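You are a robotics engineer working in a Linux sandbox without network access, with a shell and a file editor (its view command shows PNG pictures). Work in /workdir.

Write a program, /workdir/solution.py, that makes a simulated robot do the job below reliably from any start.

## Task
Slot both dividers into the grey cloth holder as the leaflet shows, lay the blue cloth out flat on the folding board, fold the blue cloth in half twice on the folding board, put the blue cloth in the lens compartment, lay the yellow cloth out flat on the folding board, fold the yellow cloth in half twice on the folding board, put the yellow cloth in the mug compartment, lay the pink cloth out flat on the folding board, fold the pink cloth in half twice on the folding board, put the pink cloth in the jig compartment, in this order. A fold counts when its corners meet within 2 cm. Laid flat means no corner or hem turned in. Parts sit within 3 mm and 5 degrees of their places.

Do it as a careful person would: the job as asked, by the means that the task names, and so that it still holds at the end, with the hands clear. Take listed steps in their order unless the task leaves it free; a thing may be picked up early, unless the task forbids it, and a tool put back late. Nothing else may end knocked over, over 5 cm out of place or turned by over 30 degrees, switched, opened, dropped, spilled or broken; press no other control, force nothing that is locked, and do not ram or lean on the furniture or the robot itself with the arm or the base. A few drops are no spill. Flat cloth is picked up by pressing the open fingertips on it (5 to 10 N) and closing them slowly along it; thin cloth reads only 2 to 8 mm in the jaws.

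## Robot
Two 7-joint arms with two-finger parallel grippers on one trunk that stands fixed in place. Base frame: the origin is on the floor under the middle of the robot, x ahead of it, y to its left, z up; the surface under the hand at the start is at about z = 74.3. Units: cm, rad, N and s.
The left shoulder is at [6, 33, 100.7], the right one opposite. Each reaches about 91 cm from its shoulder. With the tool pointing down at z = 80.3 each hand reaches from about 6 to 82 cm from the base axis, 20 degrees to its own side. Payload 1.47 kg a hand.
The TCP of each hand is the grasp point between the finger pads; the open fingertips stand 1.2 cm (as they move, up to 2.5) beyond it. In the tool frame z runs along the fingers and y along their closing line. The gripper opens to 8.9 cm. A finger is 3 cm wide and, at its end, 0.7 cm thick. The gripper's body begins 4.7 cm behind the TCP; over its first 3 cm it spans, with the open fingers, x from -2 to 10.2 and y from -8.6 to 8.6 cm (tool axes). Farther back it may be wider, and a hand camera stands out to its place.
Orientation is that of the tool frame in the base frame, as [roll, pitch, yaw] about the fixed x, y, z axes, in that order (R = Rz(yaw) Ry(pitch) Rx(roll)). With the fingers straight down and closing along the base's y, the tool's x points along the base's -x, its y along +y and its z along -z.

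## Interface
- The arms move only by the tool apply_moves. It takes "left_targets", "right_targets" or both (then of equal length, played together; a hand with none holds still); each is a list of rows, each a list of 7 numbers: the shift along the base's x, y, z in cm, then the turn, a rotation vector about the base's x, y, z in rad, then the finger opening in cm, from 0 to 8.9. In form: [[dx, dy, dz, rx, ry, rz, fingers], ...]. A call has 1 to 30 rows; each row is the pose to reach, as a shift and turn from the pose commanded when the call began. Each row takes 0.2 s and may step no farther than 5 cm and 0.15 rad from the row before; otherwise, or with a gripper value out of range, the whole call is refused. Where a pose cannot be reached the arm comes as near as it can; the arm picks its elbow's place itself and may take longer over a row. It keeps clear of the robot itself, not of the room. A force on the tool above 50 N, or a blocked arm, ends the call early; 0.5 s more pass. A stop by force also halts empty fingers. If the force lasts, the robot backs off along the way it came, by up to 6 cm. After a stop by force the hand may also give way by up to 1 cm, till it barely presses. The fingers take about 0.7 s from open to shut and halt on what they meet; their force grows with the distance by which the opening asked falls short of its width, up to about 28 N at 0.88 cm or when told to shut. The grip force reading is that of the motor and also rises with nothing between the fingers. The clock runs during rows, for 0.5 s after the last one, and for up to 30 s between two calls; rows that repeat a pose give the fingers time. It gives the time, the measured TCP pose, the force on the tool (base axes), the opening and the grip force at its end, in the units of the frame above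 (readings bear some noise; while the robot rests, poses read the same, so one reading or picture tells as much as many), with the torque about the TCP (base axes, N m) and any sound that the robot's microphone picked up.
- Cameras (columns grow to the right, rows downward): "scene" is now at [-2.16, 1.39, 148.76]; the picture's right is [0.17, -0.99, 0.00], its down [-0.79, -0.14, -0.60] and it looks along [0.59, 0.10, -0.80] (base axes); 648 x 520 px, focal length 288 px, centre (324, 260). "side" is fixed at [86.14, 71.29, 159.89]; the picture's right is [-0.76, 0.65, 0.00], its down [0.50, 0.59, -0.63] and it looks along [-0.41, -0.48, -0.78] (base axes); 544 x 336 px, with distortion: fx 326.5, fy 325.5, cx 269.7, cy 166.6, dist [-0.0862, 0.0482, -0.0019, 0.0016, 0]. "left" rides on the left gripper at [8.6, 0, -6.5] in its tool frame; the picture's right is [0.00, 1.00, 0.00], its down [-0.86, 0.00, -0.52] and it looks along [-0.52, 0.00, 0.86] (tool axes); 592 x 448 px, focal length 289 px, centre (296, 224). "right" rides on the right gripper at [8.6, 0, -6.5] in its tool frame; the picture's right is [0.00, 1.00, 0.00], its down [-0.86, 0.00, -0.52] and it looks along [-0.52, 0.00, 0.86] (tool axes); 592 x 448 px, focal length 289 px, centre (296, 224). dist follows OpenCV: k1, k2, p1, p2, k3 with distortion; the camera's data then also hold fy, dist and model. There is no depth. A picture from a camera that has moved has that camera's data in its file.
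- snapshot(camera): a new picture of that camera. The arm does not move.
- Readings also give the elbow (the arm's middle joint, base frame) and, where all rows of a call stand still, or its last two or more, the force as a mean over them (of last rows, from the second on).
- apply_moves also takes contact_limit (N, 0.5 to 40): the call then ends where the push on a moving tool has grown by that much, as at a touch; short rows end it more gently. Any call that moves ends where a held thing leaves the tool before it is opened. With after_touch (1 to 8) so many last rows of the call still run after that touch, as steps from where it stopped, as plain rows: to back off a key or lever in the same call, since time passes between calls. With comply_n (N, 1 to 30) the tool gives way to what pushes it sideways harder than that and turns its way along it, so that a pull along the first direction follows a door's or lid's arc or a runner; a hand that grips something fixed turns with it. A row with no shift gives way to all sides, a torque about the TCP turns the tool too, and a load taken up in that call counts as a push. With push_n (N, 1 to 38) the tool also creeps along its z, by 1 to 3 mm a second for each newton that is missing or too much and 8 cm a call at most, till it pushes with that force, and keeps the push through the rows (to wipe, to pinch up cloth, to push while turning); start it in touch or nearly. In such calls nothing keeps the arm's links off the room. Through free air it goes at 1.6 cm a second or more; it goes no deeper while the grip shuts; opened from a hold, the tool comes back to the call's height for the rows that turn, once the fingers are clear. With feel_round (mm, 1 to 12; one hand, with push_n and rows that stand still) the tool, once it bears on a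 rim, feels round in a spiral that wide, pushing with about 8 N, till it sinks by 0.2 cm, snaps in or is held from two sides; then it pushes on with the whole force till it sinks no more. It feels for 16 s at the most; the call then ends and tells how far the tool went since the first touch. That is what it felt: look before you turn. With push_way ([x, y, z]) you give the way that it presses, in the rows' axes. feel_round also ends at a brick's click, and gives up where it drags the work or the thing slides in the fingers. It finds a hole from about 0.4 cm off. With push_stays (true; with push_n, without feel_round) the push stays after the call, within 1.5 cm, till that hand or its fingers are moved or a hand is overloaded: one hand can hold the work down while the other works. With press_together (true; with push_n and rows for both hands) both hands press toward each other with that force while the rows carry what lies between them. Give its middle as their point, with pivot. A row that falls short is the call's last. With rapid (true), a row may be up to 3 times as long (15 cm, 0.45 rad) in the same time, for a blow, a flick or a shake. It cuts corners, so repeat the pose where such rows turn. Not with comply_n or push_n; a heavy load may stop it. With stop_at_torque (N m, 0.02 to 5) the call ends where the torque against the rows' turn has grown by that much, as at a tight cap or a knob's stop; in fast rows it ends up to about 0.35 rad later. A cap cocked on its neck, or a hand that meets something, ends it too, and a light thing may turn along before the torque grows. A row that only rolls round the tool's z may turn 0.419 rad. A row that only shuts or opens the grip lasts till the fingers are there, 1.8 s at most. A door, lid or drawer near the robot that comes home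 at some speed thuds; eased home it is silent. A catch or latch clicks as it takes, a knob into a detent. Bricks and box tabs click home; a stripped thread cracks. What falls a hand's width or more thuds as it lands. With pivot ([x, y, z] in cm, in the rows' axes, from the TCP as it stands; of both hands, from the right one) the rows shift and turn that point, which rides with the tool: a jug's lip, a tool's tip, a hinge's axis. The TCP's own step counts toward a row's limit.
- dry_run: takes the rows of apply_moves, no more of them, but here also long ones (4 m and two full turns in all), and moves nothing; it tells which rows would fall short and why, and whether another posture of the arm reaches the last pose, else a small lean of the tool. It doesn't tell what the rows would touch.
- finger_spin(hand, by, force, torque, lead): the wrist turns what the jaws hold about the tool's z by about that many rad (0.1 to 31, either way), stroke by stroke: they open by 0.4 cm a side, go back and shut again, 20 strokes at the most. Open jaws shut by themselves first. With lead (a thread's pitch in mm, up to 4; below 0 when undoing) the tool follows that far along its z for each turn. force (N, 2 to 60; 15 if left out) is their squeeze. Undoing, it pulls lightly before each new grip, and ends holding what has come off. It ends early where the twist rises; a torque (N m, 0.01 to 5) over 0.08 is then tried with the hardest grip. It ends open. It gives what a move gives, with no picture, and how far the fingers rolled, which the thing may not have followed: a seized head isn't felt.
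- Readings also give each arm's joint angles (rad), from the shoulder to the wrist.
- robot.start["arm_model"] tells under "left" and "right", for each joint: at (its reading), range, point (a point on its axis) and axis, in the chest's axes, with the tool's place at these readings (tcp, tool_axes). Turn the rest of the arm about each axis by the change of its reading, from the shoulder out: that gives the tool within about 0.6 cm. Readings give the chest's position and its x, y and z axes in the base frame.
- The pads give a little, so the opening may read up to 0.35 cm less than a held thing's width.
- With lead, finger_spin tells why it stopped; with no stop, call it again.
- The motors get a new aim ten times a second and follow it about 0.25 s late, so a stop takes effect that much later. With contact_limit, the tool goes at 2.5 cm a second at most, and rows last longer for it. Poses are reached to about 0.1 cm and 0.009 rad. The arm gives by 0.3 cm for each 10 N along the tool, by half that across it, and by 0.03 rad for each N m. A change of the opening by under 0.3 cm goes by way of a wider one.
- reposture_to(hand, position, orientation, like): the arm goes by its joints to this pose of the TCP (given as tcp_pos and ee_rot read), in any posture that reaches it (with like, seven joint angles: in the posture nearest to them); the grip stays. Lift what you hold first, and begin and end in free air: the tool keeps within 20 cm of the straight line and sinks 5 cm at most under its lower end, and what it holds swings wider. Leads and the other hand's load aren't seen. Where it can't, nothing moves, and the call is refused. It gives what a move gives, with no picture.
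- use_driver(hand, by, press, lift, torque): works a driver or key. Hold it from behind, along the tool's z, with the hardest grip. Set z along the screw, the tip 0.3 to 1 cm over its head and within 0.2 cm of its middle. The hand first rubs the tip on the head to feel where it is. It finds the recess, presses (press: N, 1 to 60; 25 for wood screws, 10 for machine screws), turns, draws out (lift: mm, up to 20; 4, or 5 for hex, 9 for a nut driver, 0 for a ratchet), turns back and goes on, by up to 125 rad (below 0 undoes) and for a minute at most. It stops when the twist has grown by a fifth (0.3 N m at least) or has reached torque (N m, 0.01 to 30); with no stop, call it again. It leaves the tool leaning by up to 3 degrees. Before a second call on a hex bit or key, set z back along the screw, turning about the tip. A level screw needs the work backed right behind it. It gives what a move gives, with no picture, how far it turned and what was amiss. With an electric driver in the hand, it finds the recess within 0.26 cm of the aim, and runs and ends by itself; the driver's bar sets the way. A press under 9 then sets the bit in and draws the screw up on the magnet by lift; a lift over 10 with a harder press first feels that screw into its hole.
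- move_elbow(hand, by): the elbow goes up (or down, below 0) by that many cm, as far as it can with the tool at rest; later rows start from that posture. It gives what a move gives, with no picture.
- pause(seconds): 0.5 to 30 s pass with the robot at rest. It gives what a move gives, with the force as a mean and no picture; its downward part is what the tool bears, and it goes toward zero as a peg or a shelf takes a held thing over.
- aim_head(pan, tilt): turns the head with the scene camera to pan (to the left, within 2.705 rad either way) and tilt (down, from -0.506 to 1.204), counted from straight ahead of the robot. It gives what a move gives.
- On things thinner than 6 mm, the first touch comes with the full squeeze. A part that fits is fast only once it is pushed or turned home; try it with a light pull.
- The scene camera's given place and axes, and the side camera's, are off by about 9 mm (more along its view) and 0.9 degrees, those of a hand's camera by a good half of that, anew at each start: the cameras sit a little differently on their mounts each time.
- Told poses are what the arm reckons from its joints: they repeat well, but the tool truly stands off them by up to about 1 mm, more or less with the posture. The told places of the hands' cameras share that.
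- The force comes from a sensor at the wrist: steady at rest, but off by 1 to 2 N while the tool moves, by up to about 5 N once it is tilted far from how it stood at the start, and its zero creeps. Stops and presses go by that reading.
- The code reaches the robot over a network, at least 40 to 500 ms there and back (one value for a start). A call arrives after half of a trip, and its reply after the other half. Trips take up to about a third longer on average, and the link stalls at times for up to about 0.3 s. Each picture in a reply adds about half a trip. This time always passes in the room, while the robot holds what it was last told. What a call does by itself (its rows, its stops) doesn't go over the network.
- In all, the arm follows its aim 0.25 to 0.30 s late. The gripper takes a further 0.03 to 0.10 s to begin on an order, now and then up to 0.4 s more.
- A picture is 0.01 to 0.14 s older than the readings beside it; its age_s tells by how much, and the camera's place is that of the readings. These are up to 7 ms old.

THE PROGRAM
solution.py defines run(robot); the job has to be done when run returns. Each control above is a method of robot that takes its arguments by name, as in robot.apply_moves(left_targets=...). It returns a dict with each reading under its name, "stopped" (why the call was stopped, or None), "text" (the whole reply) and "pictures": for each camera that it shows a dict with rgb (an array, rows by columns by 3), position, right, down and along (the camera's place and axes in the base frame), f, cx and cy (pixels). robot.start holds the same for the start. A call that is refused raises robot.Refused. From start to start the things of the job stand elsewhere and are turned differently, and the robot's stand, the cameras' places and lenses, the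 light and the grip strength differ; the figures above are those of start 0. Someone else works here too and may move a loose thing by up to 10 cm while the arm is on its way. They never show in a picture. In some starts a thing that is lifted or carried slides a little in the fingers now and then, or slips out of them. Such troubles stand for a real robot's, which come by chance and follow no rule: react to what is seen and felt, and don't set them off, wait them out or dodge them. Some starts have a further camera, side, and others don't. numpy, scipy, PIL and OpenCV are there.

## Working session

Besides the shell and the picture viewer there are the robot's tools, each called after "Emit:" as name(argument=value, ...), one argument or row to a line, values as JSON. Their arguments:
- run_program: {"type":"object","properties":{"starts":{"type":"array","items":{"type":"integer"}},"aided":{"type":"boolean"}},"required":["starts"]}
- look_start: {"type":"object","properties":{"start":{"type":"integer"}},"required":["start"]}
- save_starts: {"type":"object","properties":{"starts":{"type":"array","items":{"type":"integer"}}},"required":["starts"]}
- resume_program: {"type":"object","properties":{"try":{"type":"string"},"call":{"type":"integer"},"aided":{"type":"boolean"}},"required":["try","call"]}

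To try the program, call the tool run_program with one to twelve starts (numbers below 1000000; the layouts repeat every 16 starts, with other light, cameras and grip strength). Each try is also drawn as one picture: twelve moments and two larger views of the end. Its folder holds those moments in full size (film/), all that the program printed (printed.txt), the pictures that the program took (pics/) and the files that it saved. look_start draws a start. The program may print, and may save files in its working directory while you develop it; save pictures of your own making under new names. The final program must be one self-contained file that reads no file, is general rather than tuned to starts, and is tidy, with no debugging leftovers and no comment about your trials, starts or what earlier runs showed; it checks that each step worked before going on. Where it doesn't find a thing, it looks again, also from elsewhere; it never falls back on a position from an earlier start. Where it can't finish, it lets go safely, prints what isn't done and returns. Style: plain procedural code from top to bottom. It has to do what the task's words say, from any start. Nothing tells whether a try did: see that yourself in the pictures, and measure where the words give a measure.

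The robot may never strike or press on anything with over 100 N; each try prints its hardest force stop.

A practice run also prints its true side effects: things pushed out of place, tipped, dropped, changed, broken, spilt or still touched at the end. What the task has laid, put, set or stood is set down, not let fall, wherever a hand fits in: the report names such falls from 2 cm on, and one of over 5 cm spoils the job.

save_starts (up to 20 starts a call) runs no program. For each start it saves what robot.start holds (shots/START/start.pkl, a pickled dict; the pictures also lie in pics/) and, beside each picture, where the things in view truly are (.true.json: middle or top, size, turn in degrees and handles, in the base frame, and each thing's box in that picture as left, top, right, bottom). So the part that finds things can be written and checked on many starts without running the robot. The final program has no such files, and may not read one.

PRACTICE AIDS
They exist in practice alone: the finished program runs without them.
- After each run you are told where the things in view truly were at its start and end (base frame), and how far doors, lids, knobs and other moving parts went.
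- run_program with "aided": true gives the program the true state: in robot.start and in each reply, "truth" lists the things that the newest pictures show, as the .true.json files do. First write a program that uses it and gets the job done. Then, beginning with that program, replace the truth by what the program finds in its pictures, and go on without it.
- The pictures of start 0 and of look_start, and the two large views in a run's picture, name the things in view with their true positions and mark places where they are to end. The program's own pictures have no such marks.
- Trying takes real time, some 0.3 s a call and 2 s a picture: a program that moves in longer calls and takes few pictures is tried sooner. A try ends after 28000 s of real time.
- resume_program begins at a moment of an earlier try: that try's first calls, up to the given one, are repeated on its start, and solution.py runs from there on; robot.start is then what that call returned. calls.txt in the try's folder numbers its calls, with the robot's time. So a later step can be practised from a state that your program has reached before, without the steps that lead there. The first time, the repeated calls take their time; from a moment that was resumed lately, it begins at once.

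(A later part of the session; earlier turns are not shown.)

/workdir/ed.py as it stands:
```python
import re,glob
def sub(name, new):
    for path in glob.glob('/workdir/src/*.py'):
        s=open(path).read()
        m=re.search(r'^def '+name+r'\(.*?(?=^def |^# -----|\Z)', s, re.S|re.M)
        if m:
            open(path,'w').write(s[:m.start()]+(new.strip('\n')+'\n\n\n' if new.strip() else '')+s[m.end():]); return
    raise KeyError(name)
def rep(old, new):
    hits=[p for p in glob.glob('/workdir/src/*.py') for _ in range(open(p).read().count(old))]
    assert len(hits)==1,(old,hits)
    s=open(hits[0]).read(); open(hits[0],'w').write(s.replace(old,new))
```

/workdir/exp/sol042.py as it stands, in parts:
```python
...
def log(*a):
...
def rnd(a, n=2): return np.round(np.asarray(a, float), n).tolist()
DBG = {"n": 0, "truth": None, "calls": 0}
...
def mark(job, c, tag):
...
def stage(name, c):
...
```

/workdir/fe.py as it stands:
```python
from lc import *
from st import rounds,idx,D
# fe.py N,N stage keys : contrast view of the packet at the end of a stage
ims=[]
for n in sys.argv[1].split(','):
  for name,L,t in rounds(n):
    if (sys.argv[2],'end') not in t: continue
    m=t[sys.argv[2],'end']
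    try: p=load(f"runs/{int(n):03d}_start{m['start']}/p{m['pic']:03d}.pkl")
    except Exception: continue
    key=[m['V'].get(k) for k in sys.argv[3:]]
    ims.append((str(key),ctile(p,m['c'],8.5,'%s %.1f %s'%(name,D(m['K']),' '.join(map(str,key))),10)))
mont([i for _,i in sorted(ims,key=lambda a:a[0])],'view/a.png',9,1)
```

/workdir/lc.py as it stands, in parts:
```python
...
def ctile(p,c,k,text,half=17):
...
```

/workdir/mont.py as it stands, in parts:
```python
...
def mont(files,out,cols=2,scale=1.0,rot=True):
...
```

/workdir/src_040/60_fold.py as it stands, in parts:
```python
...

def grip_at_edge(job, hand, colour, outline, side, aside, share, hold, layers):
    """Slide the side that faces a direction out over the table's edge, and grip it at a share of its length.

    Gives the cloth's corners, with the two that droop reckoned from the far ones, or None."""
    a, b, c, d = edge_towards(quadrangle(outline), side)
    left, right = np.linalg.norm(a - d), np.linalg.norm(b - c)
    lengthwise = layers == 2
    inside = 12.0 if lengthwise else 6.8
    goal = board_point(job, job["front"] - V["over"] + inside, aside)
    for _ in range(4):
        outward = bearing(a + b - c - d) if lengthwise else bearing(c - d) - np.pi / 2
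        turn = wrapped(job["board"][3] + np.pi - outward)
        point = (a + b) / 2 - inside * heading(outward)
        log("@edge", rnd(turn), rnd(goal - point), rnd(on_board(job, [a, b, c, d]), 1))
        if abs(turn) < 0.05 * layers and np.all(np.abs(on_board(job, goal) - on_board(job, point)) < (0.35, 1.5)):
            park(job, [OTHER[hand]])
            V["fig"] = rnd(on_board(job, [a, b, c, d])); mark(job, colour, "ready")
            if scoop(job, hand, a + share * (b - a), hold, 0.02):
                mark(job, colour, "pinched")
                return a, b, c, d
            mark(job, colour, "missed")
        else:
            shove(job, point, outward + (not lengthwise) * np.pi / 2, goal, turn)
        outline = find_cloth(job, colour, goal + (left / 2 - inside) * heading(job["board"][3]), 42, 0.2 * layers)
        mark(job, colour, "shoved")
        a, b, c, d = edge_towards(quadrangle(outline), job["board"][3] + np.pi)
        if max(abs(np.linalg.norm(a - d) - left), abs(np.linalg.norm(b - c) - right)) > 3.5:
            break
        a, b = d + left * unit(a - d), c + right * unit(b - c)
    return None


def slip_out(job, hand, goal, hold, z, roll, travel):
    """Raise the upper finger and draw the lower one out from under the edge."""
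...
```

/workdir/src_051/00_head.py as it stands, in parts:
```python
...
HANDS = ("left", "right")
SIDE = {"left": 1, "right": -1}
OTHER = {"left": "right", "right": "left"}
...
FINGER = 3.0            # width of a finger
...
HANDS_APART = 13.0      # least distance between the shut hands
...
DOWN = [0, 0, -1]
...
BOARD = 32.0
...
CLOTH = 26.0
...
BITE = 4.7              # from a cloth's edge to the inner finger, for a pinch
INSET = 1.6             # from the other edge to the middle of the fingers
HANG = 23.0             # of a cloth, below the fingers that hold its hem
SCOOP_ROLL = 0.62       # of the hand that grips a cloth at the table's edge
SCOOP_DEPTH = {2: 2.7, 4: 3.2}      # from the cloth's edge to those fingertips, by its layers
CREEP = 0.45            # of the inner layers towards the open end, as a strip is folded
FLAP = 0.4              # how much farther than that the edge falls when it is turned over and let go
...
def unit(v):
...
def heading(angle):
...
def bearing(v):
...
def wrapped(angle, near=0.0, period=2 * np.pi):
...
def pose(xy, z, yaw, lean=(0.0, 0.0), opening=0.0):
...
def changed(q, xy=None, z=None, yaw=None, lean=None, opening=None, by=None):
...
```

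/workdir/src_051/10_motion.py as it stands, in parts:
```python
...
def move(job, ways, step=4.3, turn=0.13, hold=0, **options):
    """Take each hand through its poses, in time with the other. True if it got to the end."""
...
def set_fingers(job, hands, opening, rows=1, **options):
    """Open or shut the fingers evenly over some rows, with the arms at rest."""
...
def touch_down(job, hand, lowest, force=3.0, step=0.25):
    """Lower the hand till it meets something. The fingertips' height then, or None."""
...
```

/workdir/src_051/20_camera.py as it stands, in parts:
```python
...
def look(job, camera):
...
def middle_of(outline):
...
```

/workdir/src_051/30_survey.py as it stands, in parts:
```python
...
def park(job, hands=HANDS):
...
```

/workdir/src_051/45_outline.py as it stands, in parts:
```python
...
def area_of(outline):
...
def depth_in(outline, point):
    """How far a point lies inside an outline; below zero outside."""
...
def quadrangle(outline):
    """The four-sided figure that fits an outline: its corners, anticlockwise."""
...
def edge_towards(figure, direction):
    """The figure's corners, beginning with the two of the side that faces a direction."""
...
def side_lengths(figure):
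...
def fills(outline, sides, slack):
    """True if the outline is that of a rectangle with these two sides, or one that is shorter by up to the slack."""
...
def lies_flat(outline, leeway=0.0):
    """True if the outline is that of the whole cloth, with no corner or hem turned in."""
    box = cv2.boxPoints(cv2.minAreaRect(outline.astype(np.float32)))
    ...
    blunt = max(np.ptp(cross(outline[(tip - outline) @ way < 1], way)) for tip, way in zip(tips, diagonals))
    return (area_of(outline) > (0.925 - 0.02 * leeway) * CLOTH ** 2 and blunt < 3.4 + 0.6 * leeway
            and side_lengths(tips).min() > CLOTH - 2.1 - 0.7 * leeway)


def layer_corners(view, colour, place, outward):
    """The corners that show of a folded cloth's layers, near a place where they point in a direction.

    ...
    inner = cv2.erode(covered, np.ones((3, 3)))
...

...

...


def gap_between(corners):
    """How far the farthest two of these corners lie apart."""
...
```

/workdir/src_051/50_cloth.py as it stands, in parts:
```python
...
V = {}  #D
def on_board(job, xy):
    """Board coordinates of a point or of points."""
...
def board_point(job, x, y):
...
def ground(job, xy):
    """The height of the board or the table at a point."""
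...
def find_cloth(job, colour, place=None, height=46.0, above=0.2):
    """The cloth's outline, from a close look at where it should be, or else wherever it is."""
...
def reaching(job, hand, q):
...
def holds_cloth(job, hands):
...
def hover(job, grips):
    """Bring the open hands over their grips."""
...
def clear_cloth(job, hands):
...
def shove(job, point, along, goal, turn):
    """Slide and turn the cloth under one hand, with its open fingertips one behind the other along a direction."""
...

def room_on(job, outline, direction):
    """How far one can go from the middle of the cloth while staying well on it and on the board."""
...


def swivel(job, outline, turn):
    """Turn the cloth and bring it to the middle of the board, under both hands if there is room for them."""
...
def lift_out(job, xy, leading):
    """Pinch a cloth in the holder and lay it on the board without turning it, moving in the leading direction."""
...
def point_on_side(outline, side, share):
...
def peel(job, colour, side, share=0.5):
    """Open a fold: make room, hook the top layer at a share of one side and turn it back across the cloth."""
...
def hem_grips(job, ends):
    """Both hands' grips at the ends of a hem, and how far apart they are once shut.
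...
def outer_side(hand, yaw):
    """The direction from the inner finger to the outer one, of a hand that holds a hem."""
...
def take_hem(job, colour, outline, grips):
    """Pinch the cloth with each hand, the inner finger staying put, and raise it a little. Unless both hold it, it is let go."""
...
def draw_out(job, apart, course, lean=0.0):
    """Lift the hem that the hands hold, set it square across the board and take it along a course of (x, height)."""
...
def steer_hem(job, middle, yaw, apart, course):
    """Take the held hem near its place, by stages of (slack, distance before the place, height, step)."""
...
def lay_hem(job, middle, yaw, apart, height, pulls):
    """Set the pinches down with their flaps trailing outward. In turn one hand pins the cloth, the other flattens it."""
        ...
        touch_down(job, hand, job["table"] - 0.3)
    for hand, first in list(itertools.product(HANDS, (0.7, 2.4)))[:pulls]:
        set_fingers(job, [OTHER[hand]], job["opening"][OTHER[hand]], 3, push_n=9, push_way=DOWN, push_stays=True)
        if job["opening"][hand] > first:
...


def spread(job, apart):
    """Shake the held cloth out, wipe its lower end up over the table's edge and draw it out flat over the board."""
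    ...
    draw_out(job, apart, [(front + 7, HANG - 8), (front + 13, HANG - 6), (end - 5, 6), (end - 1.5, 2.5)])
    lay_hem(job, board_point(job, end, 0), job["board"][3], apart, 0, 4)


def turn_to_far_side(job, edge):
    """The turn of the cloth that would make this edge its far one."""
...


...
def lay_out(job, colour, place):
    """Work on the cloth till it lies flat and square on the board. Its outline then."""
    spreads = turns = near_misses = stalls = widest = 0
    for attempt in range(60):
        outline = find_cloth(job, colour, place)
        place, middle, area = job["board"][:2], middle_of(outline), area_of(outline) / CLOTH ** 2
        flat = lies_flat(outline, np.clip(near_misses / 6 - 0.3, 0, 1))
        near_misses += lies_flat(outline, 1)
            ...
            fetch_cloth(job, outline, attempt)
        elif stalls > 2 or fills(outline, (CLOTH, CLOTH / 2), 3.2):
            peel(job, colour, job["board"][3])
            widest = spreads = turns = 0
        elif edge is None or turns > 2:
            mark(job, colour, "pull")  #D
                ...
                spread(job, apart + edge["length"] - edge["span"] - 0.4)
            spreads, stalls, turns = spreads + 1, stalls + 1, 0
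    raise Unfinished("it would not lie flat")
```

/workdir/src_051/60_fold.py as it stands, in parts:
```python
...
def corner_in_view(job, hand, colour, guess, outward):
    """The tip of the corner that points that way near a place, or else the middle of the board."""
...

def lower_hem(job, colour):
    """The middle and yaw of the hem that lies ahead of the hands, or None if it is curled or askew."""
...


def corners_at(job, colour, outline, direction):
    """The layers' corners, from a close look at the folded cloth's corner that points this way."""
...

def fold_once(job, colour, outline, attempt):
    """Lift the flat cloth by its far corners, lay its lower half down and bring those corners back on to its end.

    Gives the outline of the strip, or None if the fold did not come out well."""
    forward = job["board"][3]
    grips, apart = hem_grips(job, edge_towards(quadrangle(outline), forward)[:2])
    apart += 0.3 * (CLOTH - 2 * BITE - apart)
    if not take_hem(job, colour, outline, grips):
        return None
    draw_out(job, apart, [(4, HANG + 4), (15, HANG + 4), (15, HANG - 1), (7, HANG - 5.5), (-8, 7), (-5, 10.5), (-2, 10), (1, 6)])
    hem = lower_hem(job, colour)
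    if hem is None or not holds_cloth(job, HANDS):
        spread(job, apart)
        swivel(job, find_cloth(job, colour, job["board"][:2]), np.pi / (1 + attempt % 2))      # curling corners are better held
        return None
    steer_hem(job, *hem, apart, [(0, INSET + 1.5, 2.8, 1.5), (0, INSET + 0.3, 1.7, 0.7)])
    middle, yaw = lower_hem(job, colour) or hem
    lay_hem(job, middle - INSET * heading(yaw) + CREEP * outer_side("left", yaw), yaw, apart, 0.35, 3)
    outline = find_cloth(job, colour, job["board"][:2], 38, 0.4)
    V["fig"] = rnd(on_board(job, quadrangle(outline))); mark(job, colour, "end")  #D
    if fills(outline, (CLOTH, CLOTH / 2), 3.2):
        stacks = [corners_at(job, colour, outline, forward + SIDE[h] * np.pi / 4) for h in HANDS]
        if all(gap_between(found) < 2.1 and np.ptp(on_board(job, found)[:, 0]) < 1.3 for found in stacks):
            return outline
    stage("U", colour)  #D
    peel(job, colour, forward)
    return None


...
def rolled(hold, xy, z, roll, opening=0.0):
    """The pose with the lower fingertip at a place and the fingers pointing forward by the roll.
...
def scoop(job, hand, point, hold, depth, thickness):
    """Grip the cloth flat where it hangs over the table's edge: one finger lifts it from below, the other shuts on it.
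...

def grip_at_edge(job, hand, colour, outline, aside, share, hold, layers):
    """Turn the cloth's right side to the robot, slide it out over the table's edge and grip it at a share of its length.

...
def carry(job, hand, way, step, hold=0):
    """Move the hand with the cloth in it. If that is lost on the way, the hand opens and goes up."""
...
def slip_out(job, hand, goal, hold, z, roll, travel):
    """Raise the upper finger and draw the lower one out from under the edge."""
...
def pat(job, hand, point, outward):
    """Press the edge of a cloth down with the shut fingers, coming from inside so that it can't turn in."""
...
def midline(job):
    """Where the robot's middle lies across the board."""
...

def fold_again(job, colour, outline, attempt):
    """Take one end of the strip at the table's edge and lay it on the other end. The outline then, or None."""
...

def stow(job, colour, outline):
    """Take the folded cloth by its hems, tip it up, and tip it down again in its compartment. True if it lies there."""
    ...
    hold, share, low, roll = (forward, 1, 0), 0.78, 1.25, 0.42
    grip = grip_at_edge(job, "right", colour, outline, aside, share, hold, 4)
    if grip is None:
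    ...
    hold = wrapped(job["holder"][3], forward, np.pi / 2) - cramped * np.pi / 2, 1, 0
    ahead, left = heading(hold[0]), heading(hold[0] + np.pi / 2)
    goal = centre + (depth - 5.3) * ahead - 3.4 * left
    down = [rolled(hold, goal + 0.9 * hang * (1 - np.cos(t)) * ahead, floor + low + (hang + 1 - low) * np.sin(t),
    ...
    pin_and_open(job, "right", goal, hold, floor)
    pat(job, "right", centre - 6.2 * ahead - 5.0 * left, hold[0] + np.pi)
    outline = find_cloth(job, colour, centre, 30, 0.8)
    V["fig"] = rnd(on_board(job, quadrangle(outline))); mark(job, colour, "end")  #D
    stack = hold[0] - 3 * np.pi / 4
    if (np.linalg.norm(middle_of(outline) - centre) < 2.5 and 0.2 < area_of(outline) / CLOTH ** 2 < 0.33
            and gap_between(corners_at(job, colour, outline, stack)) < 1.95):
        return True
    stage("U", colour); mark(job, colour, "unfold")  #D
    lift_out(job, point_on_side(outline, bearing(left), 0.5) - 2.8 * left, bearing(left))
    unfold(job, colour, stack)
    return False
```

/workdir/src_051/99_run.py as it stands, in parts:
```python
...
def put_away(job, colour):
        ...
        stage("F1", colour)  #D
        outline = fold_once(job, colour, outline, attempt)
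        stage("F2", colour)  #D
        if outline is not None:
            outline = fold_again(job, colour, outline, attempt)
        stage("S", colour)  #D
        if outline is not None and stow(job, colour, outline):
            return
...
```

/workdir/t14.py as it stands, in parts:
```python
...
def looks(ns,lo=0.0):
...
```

```bash
cd /workdir && python3 - <<'E'
from ed import *
rep('''def layer_corners(''','''def whole_square(outline):
    """The corners that the cloth would have if it were smoothed out from its best corner."""
    def fit(axes):
        local = outline @ axes.T
        return np.sum((local - local.min(axis=0)).min(axis=1) < 1.2) - 60 * max(np.ptp(local, axis=0).max() - CLOTH - 1, 0)

    axes = max((np.array([heading(yaw), heading(yaw + np.pi / 2)]) for yaw in np.arange(0, 2 * np.pi, 0.02)), key=fit)
    return ((outline @ axes.T).min(axis=0) + 0.2 + CLOTH * np.array([(0, 0), (1, 0), (1, 1), (0, 1)])) @ axes


def layer_corners(''')
rep('''(area_of(outline) > (0.925 - 0.02 * leeway) * CLOTH ** 2 and blunt < 3.4 + 0.6 * leeway
            and side_lengths(tips).min() > CLOTH - 2.1 - 0.7 * leeway)''','''(area_of(outline) > (0.915 - 0.025 * leeway) * CLOTH ** 2 and blunt < 3.4 + 0.6 * leeway
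            and side_lengths(tips).min() > CLOTH - 2.3 - 0.6 * leeway)''')
rep('''def room_on(''','''def stroke(job, hand, pin, start, end):
    """Pin the cloth under the other hand and wipe over it lightly, easing off at the end so that it doesn't snap back."""
    yaw = wrapped(bearing(end - start) - SIDE[hand] * np.pi / 2, job["board"][3])
    if set_down(job, {h: reaching(job, h, pose(xy, ground(job, xy), yaw)) for h, xy in ((OTHER[hand], pin), (hand, start))}, 2):
        pin_down(job, OTHER[hand])
        way = [changed(job["pose"][hand], xy=xy) for xy in (start, end, end - 0.3 * unit(end - start))]
        move(job, {hand: way}, step=max(np.linalg.norm(end - start) / 24, 0.3), push_n=V.get("wipe", 2.5), push_way=DOWN)
        mark(job, DBG["colour"], "stroked")  #D
    clear_cloth(job, HANDS)


def room_on(''')
sub('slide','''
def set_down(job, poses, force):
    """Bring the fingertips down on the cloth at these poses. True if the hands got there."""
    if not (hover(job, poses) and move(job, {h: changed(q, by=(0, 0, 2.5)) for h, q in poses.items()})):
        return False
    for hand, q in poses.items():
        touch_down(job, hand, q[2] - 1.8, force, step=0.4)
    return True


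def pin_down(job, hand):
    set_fingers(job, [hand], job["opening"][hand], 3, push_n=9, push_way=DOWN, push_stays=True)


def slide(job, ways):
    """Press the fingertips on the cloth at their first poses and slide it along through the others."""
    ways = {h: [reaching(job, h, q) for q in way] for h, way in ways.items()}
    park(job, [h for h in HANDS if h not in ways])
    if set_down(job, {h: way[0] for h, way in ways.items()}, 4):
        ways = {h: [changed(q, z=job["pose"][h][2]) for q in way[:1] * 3 + way] for h, way in ways.items()}
        move(job, ways, step=1.0, turn=0.1, hold=1, push_n=6, push_way=DOWN)
    clear_cloth(job, ways)
''')
rep('''set_fingers(job, [OTHER[hand]], job["opening"][OTHER[hand]], 3, push_n=9, push_way=DOWN, push_stays=True)''','pin_down(job, OTHER[hand])')
rep('''for hand, first in list(itertools.product(HANDS, (0.7, 2.4)))[:pulls]:''','''for first, hand in itertools.product((0.7, 2.4)[:pulls], HANDS):''')
rep('''job["board"][3], apart, 0, 4)''','''job["board"][3], apart, 0, 2)''')
rep('''def turn_to_far_side(''','''def smoothing_strokes(job, outline):
    """Strokes towards the places where the cloth lacks a corner, the worst first: hand, pin, start and end."""
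    square, strokes = whole_square(outline), []
    for corner in sorted(square, key=lambda point: depth_in(outline, point)):
        lacking = -depth_in(outline, corner)
        hand = max(HANDS, key=lambda h: (corner - square.mean(axis=0)) @ outer_side(h, job["board"][3]))
        aside = job["board"][3] + SIDE[hand] * np.pi / 2
        way = heading(aside + np.clip(wrapped(bearing(corner - square.mean(axis=0)) - aside), -0.95, 0.95))
        line = [p for p in corner - np.outer(np.arange(1, 36, 0.5), way) if np.abs(on_board(job, p)).max() < BOARD / 2]
        inside = [p for p in line if depth_in(outline, p) > 2]
        free = [p for p in inside if np.linalg.norm(p - inside[-1]) > HANDS_APART]
        if lacking > 1.3 and free:
            start = min(free, key=lambda p: abs(np.linalg.norm(p - corner) - lacking - min(lacking, 3) - 2.5))
            strokes.append((hand, inside[-1], start, line[0]))
    return [s for s in strokes if np.linalg.norm(s[3] - s[2]) > 2]


def turn_to_far_side(''')
E
cat > t15.py <<'E'
from t14 import *
from lc import ctile
ims=[]
A=list(looks([51],0.45))
for name,m,p,o in A[int(sys.argv[1])::len(A)//45][:45]:
    job={'board':p['known']['board']}; k=4.5; half=19
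    im=ctile(p,m['c'],k,name,half); mid=(o.min(0)+o.max(0))/2; N=im.shape[0]
    px=lambda q:(int(N-(q[1]-mid[1]+half)*k),int(N-(q[0]-mid[0]+half)*k))
    cv2.polylines(im,[np.array([px(q) for q in whole_square(o)])],True,(255,200,0),1)
    for j,(h,pin,a,b) in enumerate(smoothing_strokes(job,o)):
        col=[(0,255,255),(0,160,255),(255,0,255),(0,0,0)][j]; cv2.circle(im,px(pin),4,col,1); cv2.arrowedLine(im,px(a),px(b),col,1)
    ims.append(im)
mont(ims,'view/a.png',9,1)
E
python3 t15.py 0
```

```text
(no output)
```

View /workdir/view/a.png

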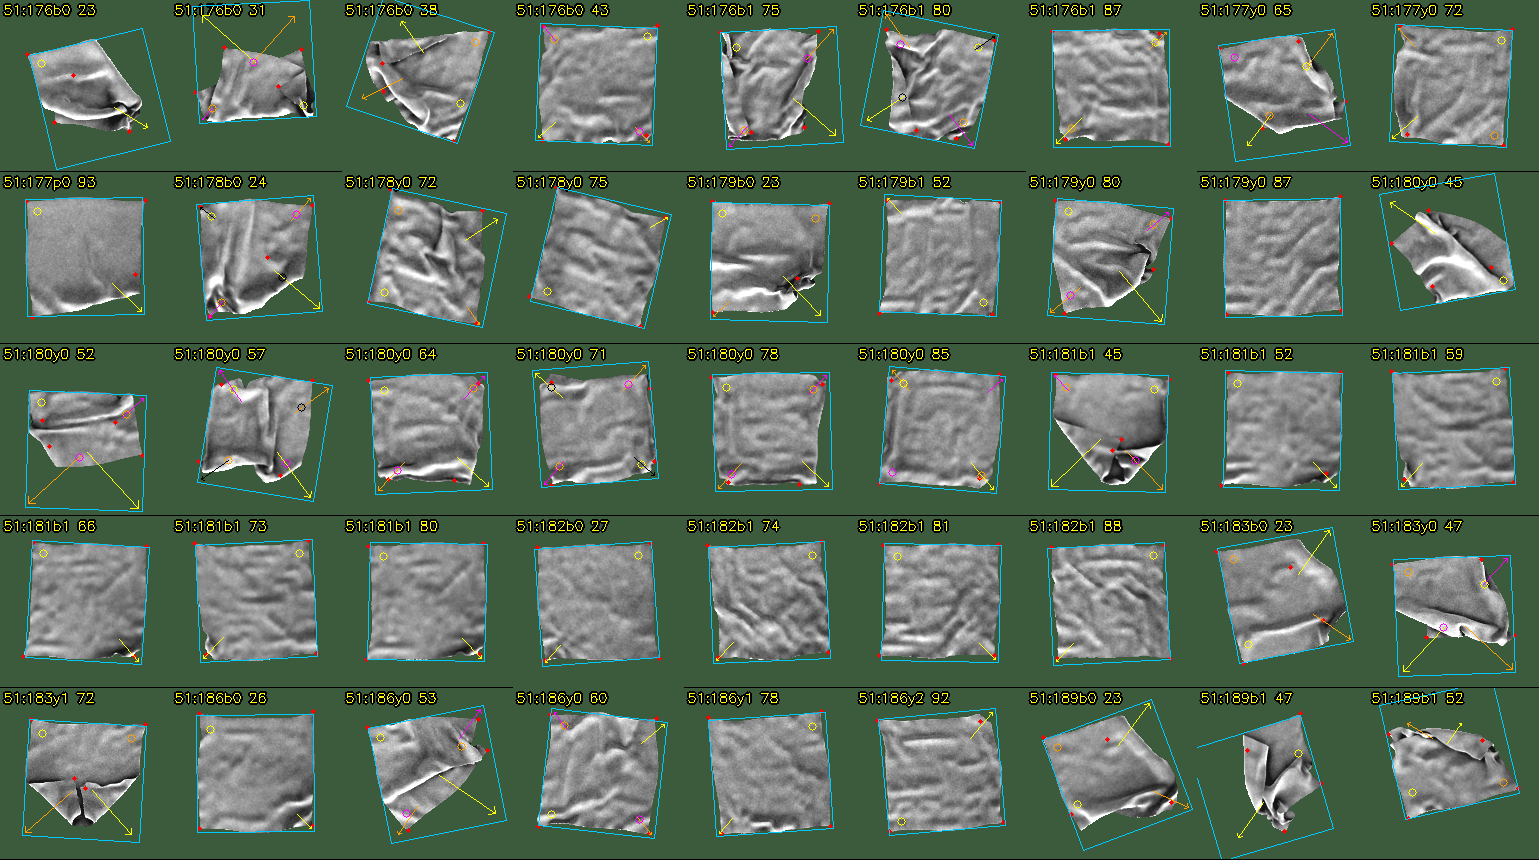

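```bash
cd /workdir && python3 - <<'E'
from ed import *
rep('''    spreads = turns = near_misses = stalls = widest = 0
''','''    spreads = turns = near_misses = stalls = widest = wasted = area = 0
''')
rep('''        place, middle, area = job["board"][:2], middle_of(outline), area_of(outline) / CLOTH ** 2
''','''        wasted *= area_of(outline) / CLOTH ** 2 < area + 0.02
        place, middle, area = job["board"][:2], middle_of(outline), area_of(outline) / CLOTH ** 2
        strokes = smoothing_strokes(job, outline)[wasted:2]
''')
rep('''        elif stalls > 2 or fills(outline, (CLOTH, CLOTH / 2), 3.2):
            peel(job, colour, job["board"][3])
            widest = spreads = turns = 0
''','''        elif stalls > 2 or fills(outline, (CLOTH, CLOTH / 2 - 0.5), 2.6):
            peel(job, colour, job["board"][3])
            widest = spreads = turns = 0
        elif strokes and area > 0.4 and not flat:
            V["stroke"] = rnd(on_board(job, strokes[0][1:]), 1); mark(job, colour, "wipe")  #D
            stroke(job, *strokes[0])
            wasted += 1
''')
rep("spreads, stalls, turns = spreads + 1, stalls + 1, 0","spreads, stalls, turns, wasted = spreads + 1, stalls + 1, 0, 0")
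sub('lower_hem','''
def lower_hem(job, colour, leeway):
    """The middle and yaw of the hem ahead of the hands, and the hand at its flatter end. None if it is curled or askew."""
    forward = job["board"][3]
    ends = {h: corner_in_view(job, h, colour, board_point(job, 7, SIDE[h] * CLOTH / 2), forward + SIDE[h] * np.pi / 4)
            for h in HANDS}
    V.update(seen_left=rnd(ends["left"] - job["board"][:2]), seen_right=rnd(ends["right"] - job["board"][:2])); mark(job, colour, "servo" if job["pose"]["left"][2] > 79 else "servo2")  #D
    hem = ends["left"] - ends["right"]
    slack, askew = max(CLOTH - 0.5 - np.linalg.norm(hem), 0), wrapped(bearing(hem) - np.pi / 2 - forward)
    if slack > 1.4 + leeway or abs(askew) > 0.11 + 0.03 * leeway:
        return None
    neat = "left" if askew < 0 else "right"
    middle = (ends["left"] + ends["right"]) / 2 - min(slack / 2, 13 * abs(askew)) * outer_side(neat, forward)
    return middle, forward + askew, neat
''')
rep('''def fold_once(''','''def match_corners(job, colour, middle, yaw, neat):
    """Stroke the strip's top corners out to where they belong on the lower ones. True if they then meet."""
    outward = {h: outer_side(h, yaw) for h in HANDS}
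    for strokes_left in (2, 1, 0):
        stacks = {h: layer_corners(look(job, h), colour, np.append(middle + (CLOTH / 2 - 1) * outward[h], job["board"][2] + 0.4),
                                   yaw + SIDE[h] * np.pi / 4) for h in HANDS}
        V["stacks"] = [rnd([p - job["board"][:2] for p in stacks[h]]) for h in HANDS]; V["neat"] = neat; mark(job, colour, "match")  #D
        if not all(stacks.values()):
            return False
        short = {h: max((stacks[h] - stacks[h][0]) @ outward[h]) - CREEP * (h == neat) for h in HANDS}
        hand = max(HANDS, key=short.get)
        if short[hand] < 0.65 or not strokes_left:
            break
        start = stacks[hand][0] - 0.9 * outward[hand] - INSET * heading(yaw)
        stroke(job, hand, start - 19 * outward[hand], start, start + (short[hand] + 0.3) * outward[hand])
    return all(gap_between(found) < 1.9 and np.ptp(np.dot(found, heading(yaw))) < 1.4 for found in stacks.values())


def fold_once(''')
sub('fold_once','''
def fold_once(job, colour, outline, attempt):
    """Lift the flat cloth by its far corners, lay its lower half down and bring those corners back on to its end.

    Gives the side of the strip's neater end, 1 for left and -1 for right, or None if the fold did not come out well."""
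    forward = job["board"][3]
    grips, apart = hem_grips(job, edge_towards(quadrangle(outline), forward)[:2])
    apart += 0.3 * (CLOTH - 2 * BITE - apart)
    if not take_hem(job, colour, outline, grips):
        return None
    draw_out(job, apart, [(4, HANG + 4), (15, HANG + 4), (15, HANG - 1), (7, HANG - 5.5), (-8, 7), (-5, 10.5), (-2, 10), (1, 6)])
    hem = lower_hem(job, colour, min(attempt / 2, 1))
    if hem is None or not holds_cloth(job, HANDS):
        spread(job, apart)
        swivel(job, find_cloth(job, colour, job["board"][:2]), np.pi / (1 + attempt % 2))      # curling corners are better held
        return None
    steer_hem(job, *hem[:2], apart, [(0, INSET + 1.5, 2.8, 1.5), (0, INSET + 0.3, 1.7, 0.7)])
    middle, yaw, neat = lower_hem(job, colour, 1) or hem
    lay_hem(job, middle - INSET * heading(yaw) - 0.1 * outer_side(neat, yaw), yaw, apart, 0.35, 1)
    met = match_corners(job, colour, middle, yaw, neat)
    mark(job, colour, "end")  #D
    if met:
        return SIDE[neat]
    stage("U", colour)  #D
    peel(job, colour, forward)
    return None
''')
sub('unfold','''
def unfold(job, colour, hems, side):
    """Open a cloth on the board that is folded twice, from this side, and has its four hems in a direction."""
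    stage("U", colour)  #D
    forward, outline = job["board"][3], find_cloth(job, colour, job["board"][:2])
    if np.abs(on_board(job, middle_of(outline))).max() < BOARD / 2:
        a, b = edge_towards(quadrangle(outline), hems)[:2]
        shove(job, middle_of(outline), bearing(b - a), job["board"][:2], wrapped(forward + np.pi / 2 - bearing(b - a)))
        peel(job, colour, forward - side * np.pi / 2, 0.5 + 0.15 * side, 2)
        peel(job, colour, forward)
''')
sub('grip_at_edge','''
def grip_at_edge(job, hand, colour, outline, side, aside, share, hold, layers):
    """Turn one side of the cloth to the robot, slide it out over the table's edge and grip it at a share of its length.

    Gives the cloth's corners, with the two that droop reckoned from the far ones, and the depth of the grip, or None."""
    order = [0, 1, 2, 3] if side < 0 else [1, 0, 3, 2]
    a, b, c, d = edge_towards(quadrangle(outline), job["board"][3] + side * np.pi / 2)[order]
    lengths = np.linalg.norm([a - d, b - c], axis=1)
    lengthwise, misses = layers == 2, 0
    inside = 12.0 if lengthwise else 7.2
    for _ in range(10):
        depth = SCOOP_DEPTH[layers] + 0.6 * (misses > 0)
        thickness = 0.135 + (0.06 - 0.008 * misses) * layers, 0.31 + 0.06 * layers + 0.15 * misses
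        goal = board_point(job, job["front"] - 0.3 - 0.6 * depth + inside, aside)
        outward = bearing(b - a) + side * (np.pi / 2 + 0.07) if lengthwise else bearing(c - d) + side * np.pi / 2
        turn = wrapped(job["board"][3] + np.pi - outward)
        point = (a + b) / 2 + ((share - 0.5) * (b - a) @ heading(outward) - inside) * heading(outward)
        log("@edge", rnd(turn), rnd(goal - point), rnd(on_board(job, [a, b, c, d]), 1))  #D
        if abs(turn) > 0.04 * layers or np.any(np.abs(on_board(job, goal) - on_board(job, point)) > (0.35, 1.8)):
            shove(job, point, outward + (not lengthwise) * np.pi / 2, goal, turn)
        elif V.update(fig=rnd(on_board(job, [a, b, c, d])), misses=misses) or mark(job, colour, "ready"): pass  #D
        elif scoop(job, hand, a + share * (b - a), hold, depth, thickness):
            return a, b, c, d, depth
        else:
            misses += 1
        outline = find_cloth(job, colour, goal + (lengths[0] / 2 - inside) * heading(job["board"][3]), 42, 0.2 * layers)
        mark(job, colour, "shoved")  #D
        a, b, c, d = edge_towards(quadrangle(outline), job["board"][3] + np.pi)[order]
        if np.abs(np.linalg.norm([a - d, b - c], axis=1) - lengths).max() > 3.5:
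            break
        a, b = d + lengths[0] * unit(a - d), c + lengths[1] * unit(b - c)
    return None
''')
sub('fold_again','''
def fold_again(job, colour, side, attempt):
    """Take the strip's end of this side at the table's edge and lay it on the other end. The outline then, or None."""
    forward = job["board"][3]
    outline = find_cloth(job, colour, job["board"][:2], 38, 0.4)
    aside = np.clip(midline(job) + 8, -8, 8)
    pitch = np.clip((midline(job) - aside - 2) / 60, 0, 0.6)
    share, low, roll = V.get("share", 0.6), 1.8 + FINGER / 2 * np.sin(pitch), -0.4
    grip = fills(outline, (CLOTH, CLOTH / 2), 3.6) and grip_at_edge(
        job, "left", colour, outline, side, aside, share, (forward, -1, pitch), 2)
    if not grip:
        return None
    a, b, c, d, depth = grip
    ahead, start = unit(c - b), a + share * (b - a) + depth * heading(forward)
    hold = wrapped(2 * bearing(ahead) - forward, forward), -1, pitch
    goal = c + (start - b) - (2 * (start - b) @ ahead + FLAP + (np.linalg.norm(c - b) - CLOTH) / 2) * ahead
    arc = [rolled(hold, start + (goal - start) * (t / 2 + (1 - np.cos(np.pi * t)) / 4),
                  job["board"][2] + low - 0.9 * (1 - t) + 8.3 * np.sin(np.pi * t),
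                  np.interp(t, (0, 0.45, 0.67, 1), (SCOOP_ROLL, V.get("over", roll), roll + 0.1, roll)))
           for t in np.linspace(0, 1, 13)[1:]]
    if not carry(job, "left", arc[:8], 1.6):
        return None
    stack = bearing(ahead) + side * np.pi / 4
    lowest = corner_in_view(job, "left", colour, c, stack)
    V["lowest"] = rnd(lowest - job["board"][:2]); mark(job, colour, "apex")  #D
    slid = np.clip((lowest - c) @ ahead, -1.2, 0.5) * ahead
    if not carry(job, "left", [changed(q, by=slid) for q in arc[8:]], 1.6):
        return None
    slip_out(job, "left", goal + slid, hold, job["board"][2] + low, roll, depth + 0.5)
    pat(job, "left", c + slid + 1.7 * unit(d - c), bearing(ahead))
    outline = find_cloth(job, colour, (c + d) / 2 - CLOTH / 4 * ahead, 30, 0.8)
    V["fig"] = rnd(on_board(job, quadrangle(outline))); mark(job, colour, "end")  #D
    if fills(outline, (CLOTH / 2 + 0.5, CLOTH / 2 + 0.5), 2.8):
        found = corners_at(job, colour, outline, stack)
        V["gap"] = rnd(gap_between(found + [c + slid])); mark(job, colour, "gap")  #D
        if found and gap_between(found + [c + slid]) < min(1.75 + 0.1 * attempt, 2):
            return outline
    unfold(job, colour, forward + side * np.pi / 2, side)
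    return None
''')
rep("def stow(job, colour, outline):","def stow(job, colour, outline, side):")
rep('''colour, outline, aside, share, hold, 4)''','''colour, outline, side, aside, share, hold, 4)''')
rep('''    ahead, left = heading(hold[0]), heading(hold[0] + np.pi / 2)
    goal = centre + (depth - 5.3) * ahead - 3.4 * left''','''    ahead, spine = heading(hold[0]), heading(hold[0] - side * np.pi / 2)
    goal = centre + (depth - 5.3) * ahead - 3.4 * spine''')
rep("- 5.0 * left, hold[0] + np.pi)","- 5.0 * spine, hold[0] + np.pi)")
rep('''    stack = hold[0] - 3 * np.pi / 4
''','')
rep("gap_between(corners_at(job, colour, outline, stack)) < 1.95","gap_between(corners_at(job, colour, outline, bearing(-ahead - spine))) < 1.95")
rep('''    lift_out(job, point_on_side(outline, bearing(left), 0.5) - 2.8 * left, bearing(left))
    unfold(job, colour, stack)''','''    lift_out(job, point_on_side(outline, bearing(spine), 0.5) - 2.8 * spine, bearing(spine))
    unfold(job, colour, bearing(-ahead), side)''')
rep("CREEP = 0.45 ","CREEP = 0.6  ")
rep('''        outline = fold_once(job, colour, outline, attempt)
        stage("F2", colour)  #D
        if outline is not None:
            outline = fold_again(job, colour, outline, attempt)
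        stage("S", colour)  #D
        if outline is not None and stow(job, colour, outline):''','''        side = fold_once(job, colour, outline, attempt)
        stage("F2", colour)  #D
        outline = None if side is None else fold_again(job, colour, side, attempt)
        stage("S", colour)  #D
        if outline is not None and stow(job, colour, outline, side):''')
E
grep -h "@edge" runs/051_start1{77,90,83}/log.txt | cut -c1-40 | head -40
```

```text
@edge -1.53 [-9.52, 8.18] [[-6.2, -11.9]
@edge -0.0 [0.19, -0.12] [[-20.9, 14.3],
@edge -1.61 [-11.77, -9.81] [[-8.3, 0.6]
@edge 0.01 [0.07, -0.22] [[-21.5, 5.2], 
@edge -1.57 [-9.21, 9.89] [[-5.9, -14.4]
@edge -0.0 [0.22, -0.22] [[-21.6, 14.2],
@edge -1.57 [-12.85, -10.45] [[-7.2, 0.9
@edge -0.0 [-0.05, -0.5] [[-22.0, 5.1], 
@edge -1.61 [-9.04, 9.28] [[-5.7, -13.0]
@edge -0.01 [0.04, -0.13] [[-20.3, 14.2]
@edge -1.56 [-11.86, -10.37] [[-8.5, 1.2
@edge -0.04 [0.02, -0.76] [[-22.0, 5.3],
@edge -1.64 [-8.17, 0.9] [[-5.9, -13.5],
@edge -0.03 [0.12, -0.17] [[-20.8, 5.6],
@edge -0.03 [-0.15, -0.05] [[-20.9, 5.4]
@edge -1.59 [-12.73, -8.77] [[-7.5, -7.2
@edge -0.0 [-0.15, -0.41] [[-21.5, -1.1]
@edge -1.57 [-8.53, -0.38] [[-6.4, -11.5
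@edge -0.0 [0.09, -0.06] [[-20.3, 5.6], 
@edge -0.0 [0.09, -0.01] [[-20.6, 5.7], 
@edge -1.56 [-11.59, -8.3] [[-8.6, -7.4]
@edge -0.02 [0.13, -0.42] [[-21.9, -1.6]
@edge -1.61 [-9.16, 1.42] [[-5.3, -14.7]
@edge -0.01 [-0.0, -0.07] [[-21.5, 5.5],
@edge -1.58 [-12.95, -8.06] [[-7.2, -7.4
@edge -0.0 [-0.21, -0.18] [[-21.1, -1.6]
@edge -1.58 [-8.93, 8.81] [[-6.3, -12.4]
@edge -0.01 [0.12, 0.01] [[-20.7, 14.2],
@edge -0.01 [-0.12, 0.05] [[-20.7, 14.1]
@edge -1.57 [-12.55, -10.28] [[-8.0, 1.3
@edge -0.02 [0.15, -0.56] [[-21.8, 5.5],
@edge -1.63 [-9.81, 10.02] [[-4.2, -14.1
@edge 0.0 [-0.02, -0.16] [[-20.7, 14.2],
@edge -1.5 [-8.31, 8.73] [[-7.6, -11.9],
@edge -0.01 [0.19, -0.02] [[-20.9, 14.1]
@edge -1.6 [-11.35, -10.49] [[-9.1, 1.0]
@edge -0.01 [0.04, -0.2] [[-21.9, 5.3], 
```

```bash
cd /workdir && wc -l src/*.py && cat mk.sh && cat fin.py && cat ed.py && cat exp/e26.py exp/c3.py exp/nodiv.py
```

```text
  116 src/00_head.py
  132 src/10_motion.py
   89 src/20_camera.py
  216 src/30_survey.py
  323 src/40_dividers.py
  181 src/45_outline.py
  526 src/50_cloth.py
  292 src/60_fold.py
   43 src/99_run.py
 1918 total
#!/bin/bash
cd /workdir; cat src/*.py exp/dbg.py "$@" > solution.py; python3 -m py_compile solution.py; python3 undefined.py solution.py; date
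import glob,re,subprocess
s=''.join(open(f).read() for f in sorted(glob.glob('/workdir/src/*.py')))
s='\n'.join(l for l in s.split('\n') if not l.endswith('#D'))
s=re.sub(r'\n{4,}','\n\n\n',s); s=re.sub(r'(# -{20,}.*)\n\n\n',r'\1\n\n',s).rstrip()+'\n'
open('/workdir/solution.py','w').write(s)
for n in re.findall(r'^def (\w+)',s,re.M)+re.findall(r'^([A-Z_]+) =',s,re.M):
    if len(re.findall(r'\b'+n+r'\b',s))<2 and n!='run': print('unused',n)
print([(i+1,len(l)) for i,l in enumerate(s.split('\n')) if len(l)>125],len(s.split('\n')))
subprocess.run('python3 -m py_compile solution.py; python3 undefined.py solution.py; date',shell=True,cwd='/workdir')
import re,glob
def sub(name, new):
    for path in glob.glob('/workdir/src/*.py'):
        s=open(path).read()
        m=re.search(r'^def '+name+r'\(.*?(?=^def |^# -----|\Z)', s, re.S|re.M)
        if m:
            open(path,'w').write(s[:m.start()]+(new.strip('\n')+'\n\n\n' if new.strip() else '')+s[m.end():]); return
    raise KeyError(name)
def rep(old, new):
    hits=[p for p in glob.glob('/workdir/src/*.py') for _ in range(open(p).read().count(old))]
    assert len(hits)==1,(old,hits)
    s=open(hits[0]).read(); open(hits[0],'w').write(s.replace(old,new))
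END = 1600
def variants(job, colour, n): pass
_find_cloth = find_cloth
def find_cloth(job, *a):
    if job["reply"]["time"] > END: raise Unfinished("time")
    return _find_cloth(job, *a)
import os, json
START = int(os.getcwd().split("start")[-1].split("_")[0]) if "start" in os.getcwd() else 0
def mark(job, c, tag):
    t = truth(c + " cloth")
    if t is None: return
    with open("marks.jsonl", "a") as f:
        f.write(json.dumps(dict(start=START, c=c, round=DBG.get("round", 0), call=DBG["calls"], pic=DBG["n"], stage=DBG.get("stage"), tag=tag, K=rnd(np.array(t["own_corners"]) - job["board"][:3]), open=t["lies_open"], top=round(t["top_z"] - 74.3, 1),
            hands={h: rnd(job["pose"][h][:3] - job["board"][:3]) + [job["reply"][h + "_opening"]] for h in HANDS}, V=V, t=job["reply"]["time"])) + "\n")
def snap(job, hands, tag):
    old = DBG.get("tag"); DBG["tag"] = "z " + tag
    for h in hands: photo(job, h)
    DBG["tag"] = old
def stage(name, c):
    DBG["stage"] = name; DBG["colour"] = c; DBG["tag"] = name + " " + c
def closeup(job, hand, c, xy, tag):
    old = DBG.get("tag"); DBG["tag"] = "c " + tag + " " + c
    look_at(job, hand, [*xy, job["board"][2]], 19)
    DBG["tag"] = old
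def corners(c): return np.array(truth(c + " cloth")["own_corners"])[:, :2]
def slot_divider(job, colour): pass
```

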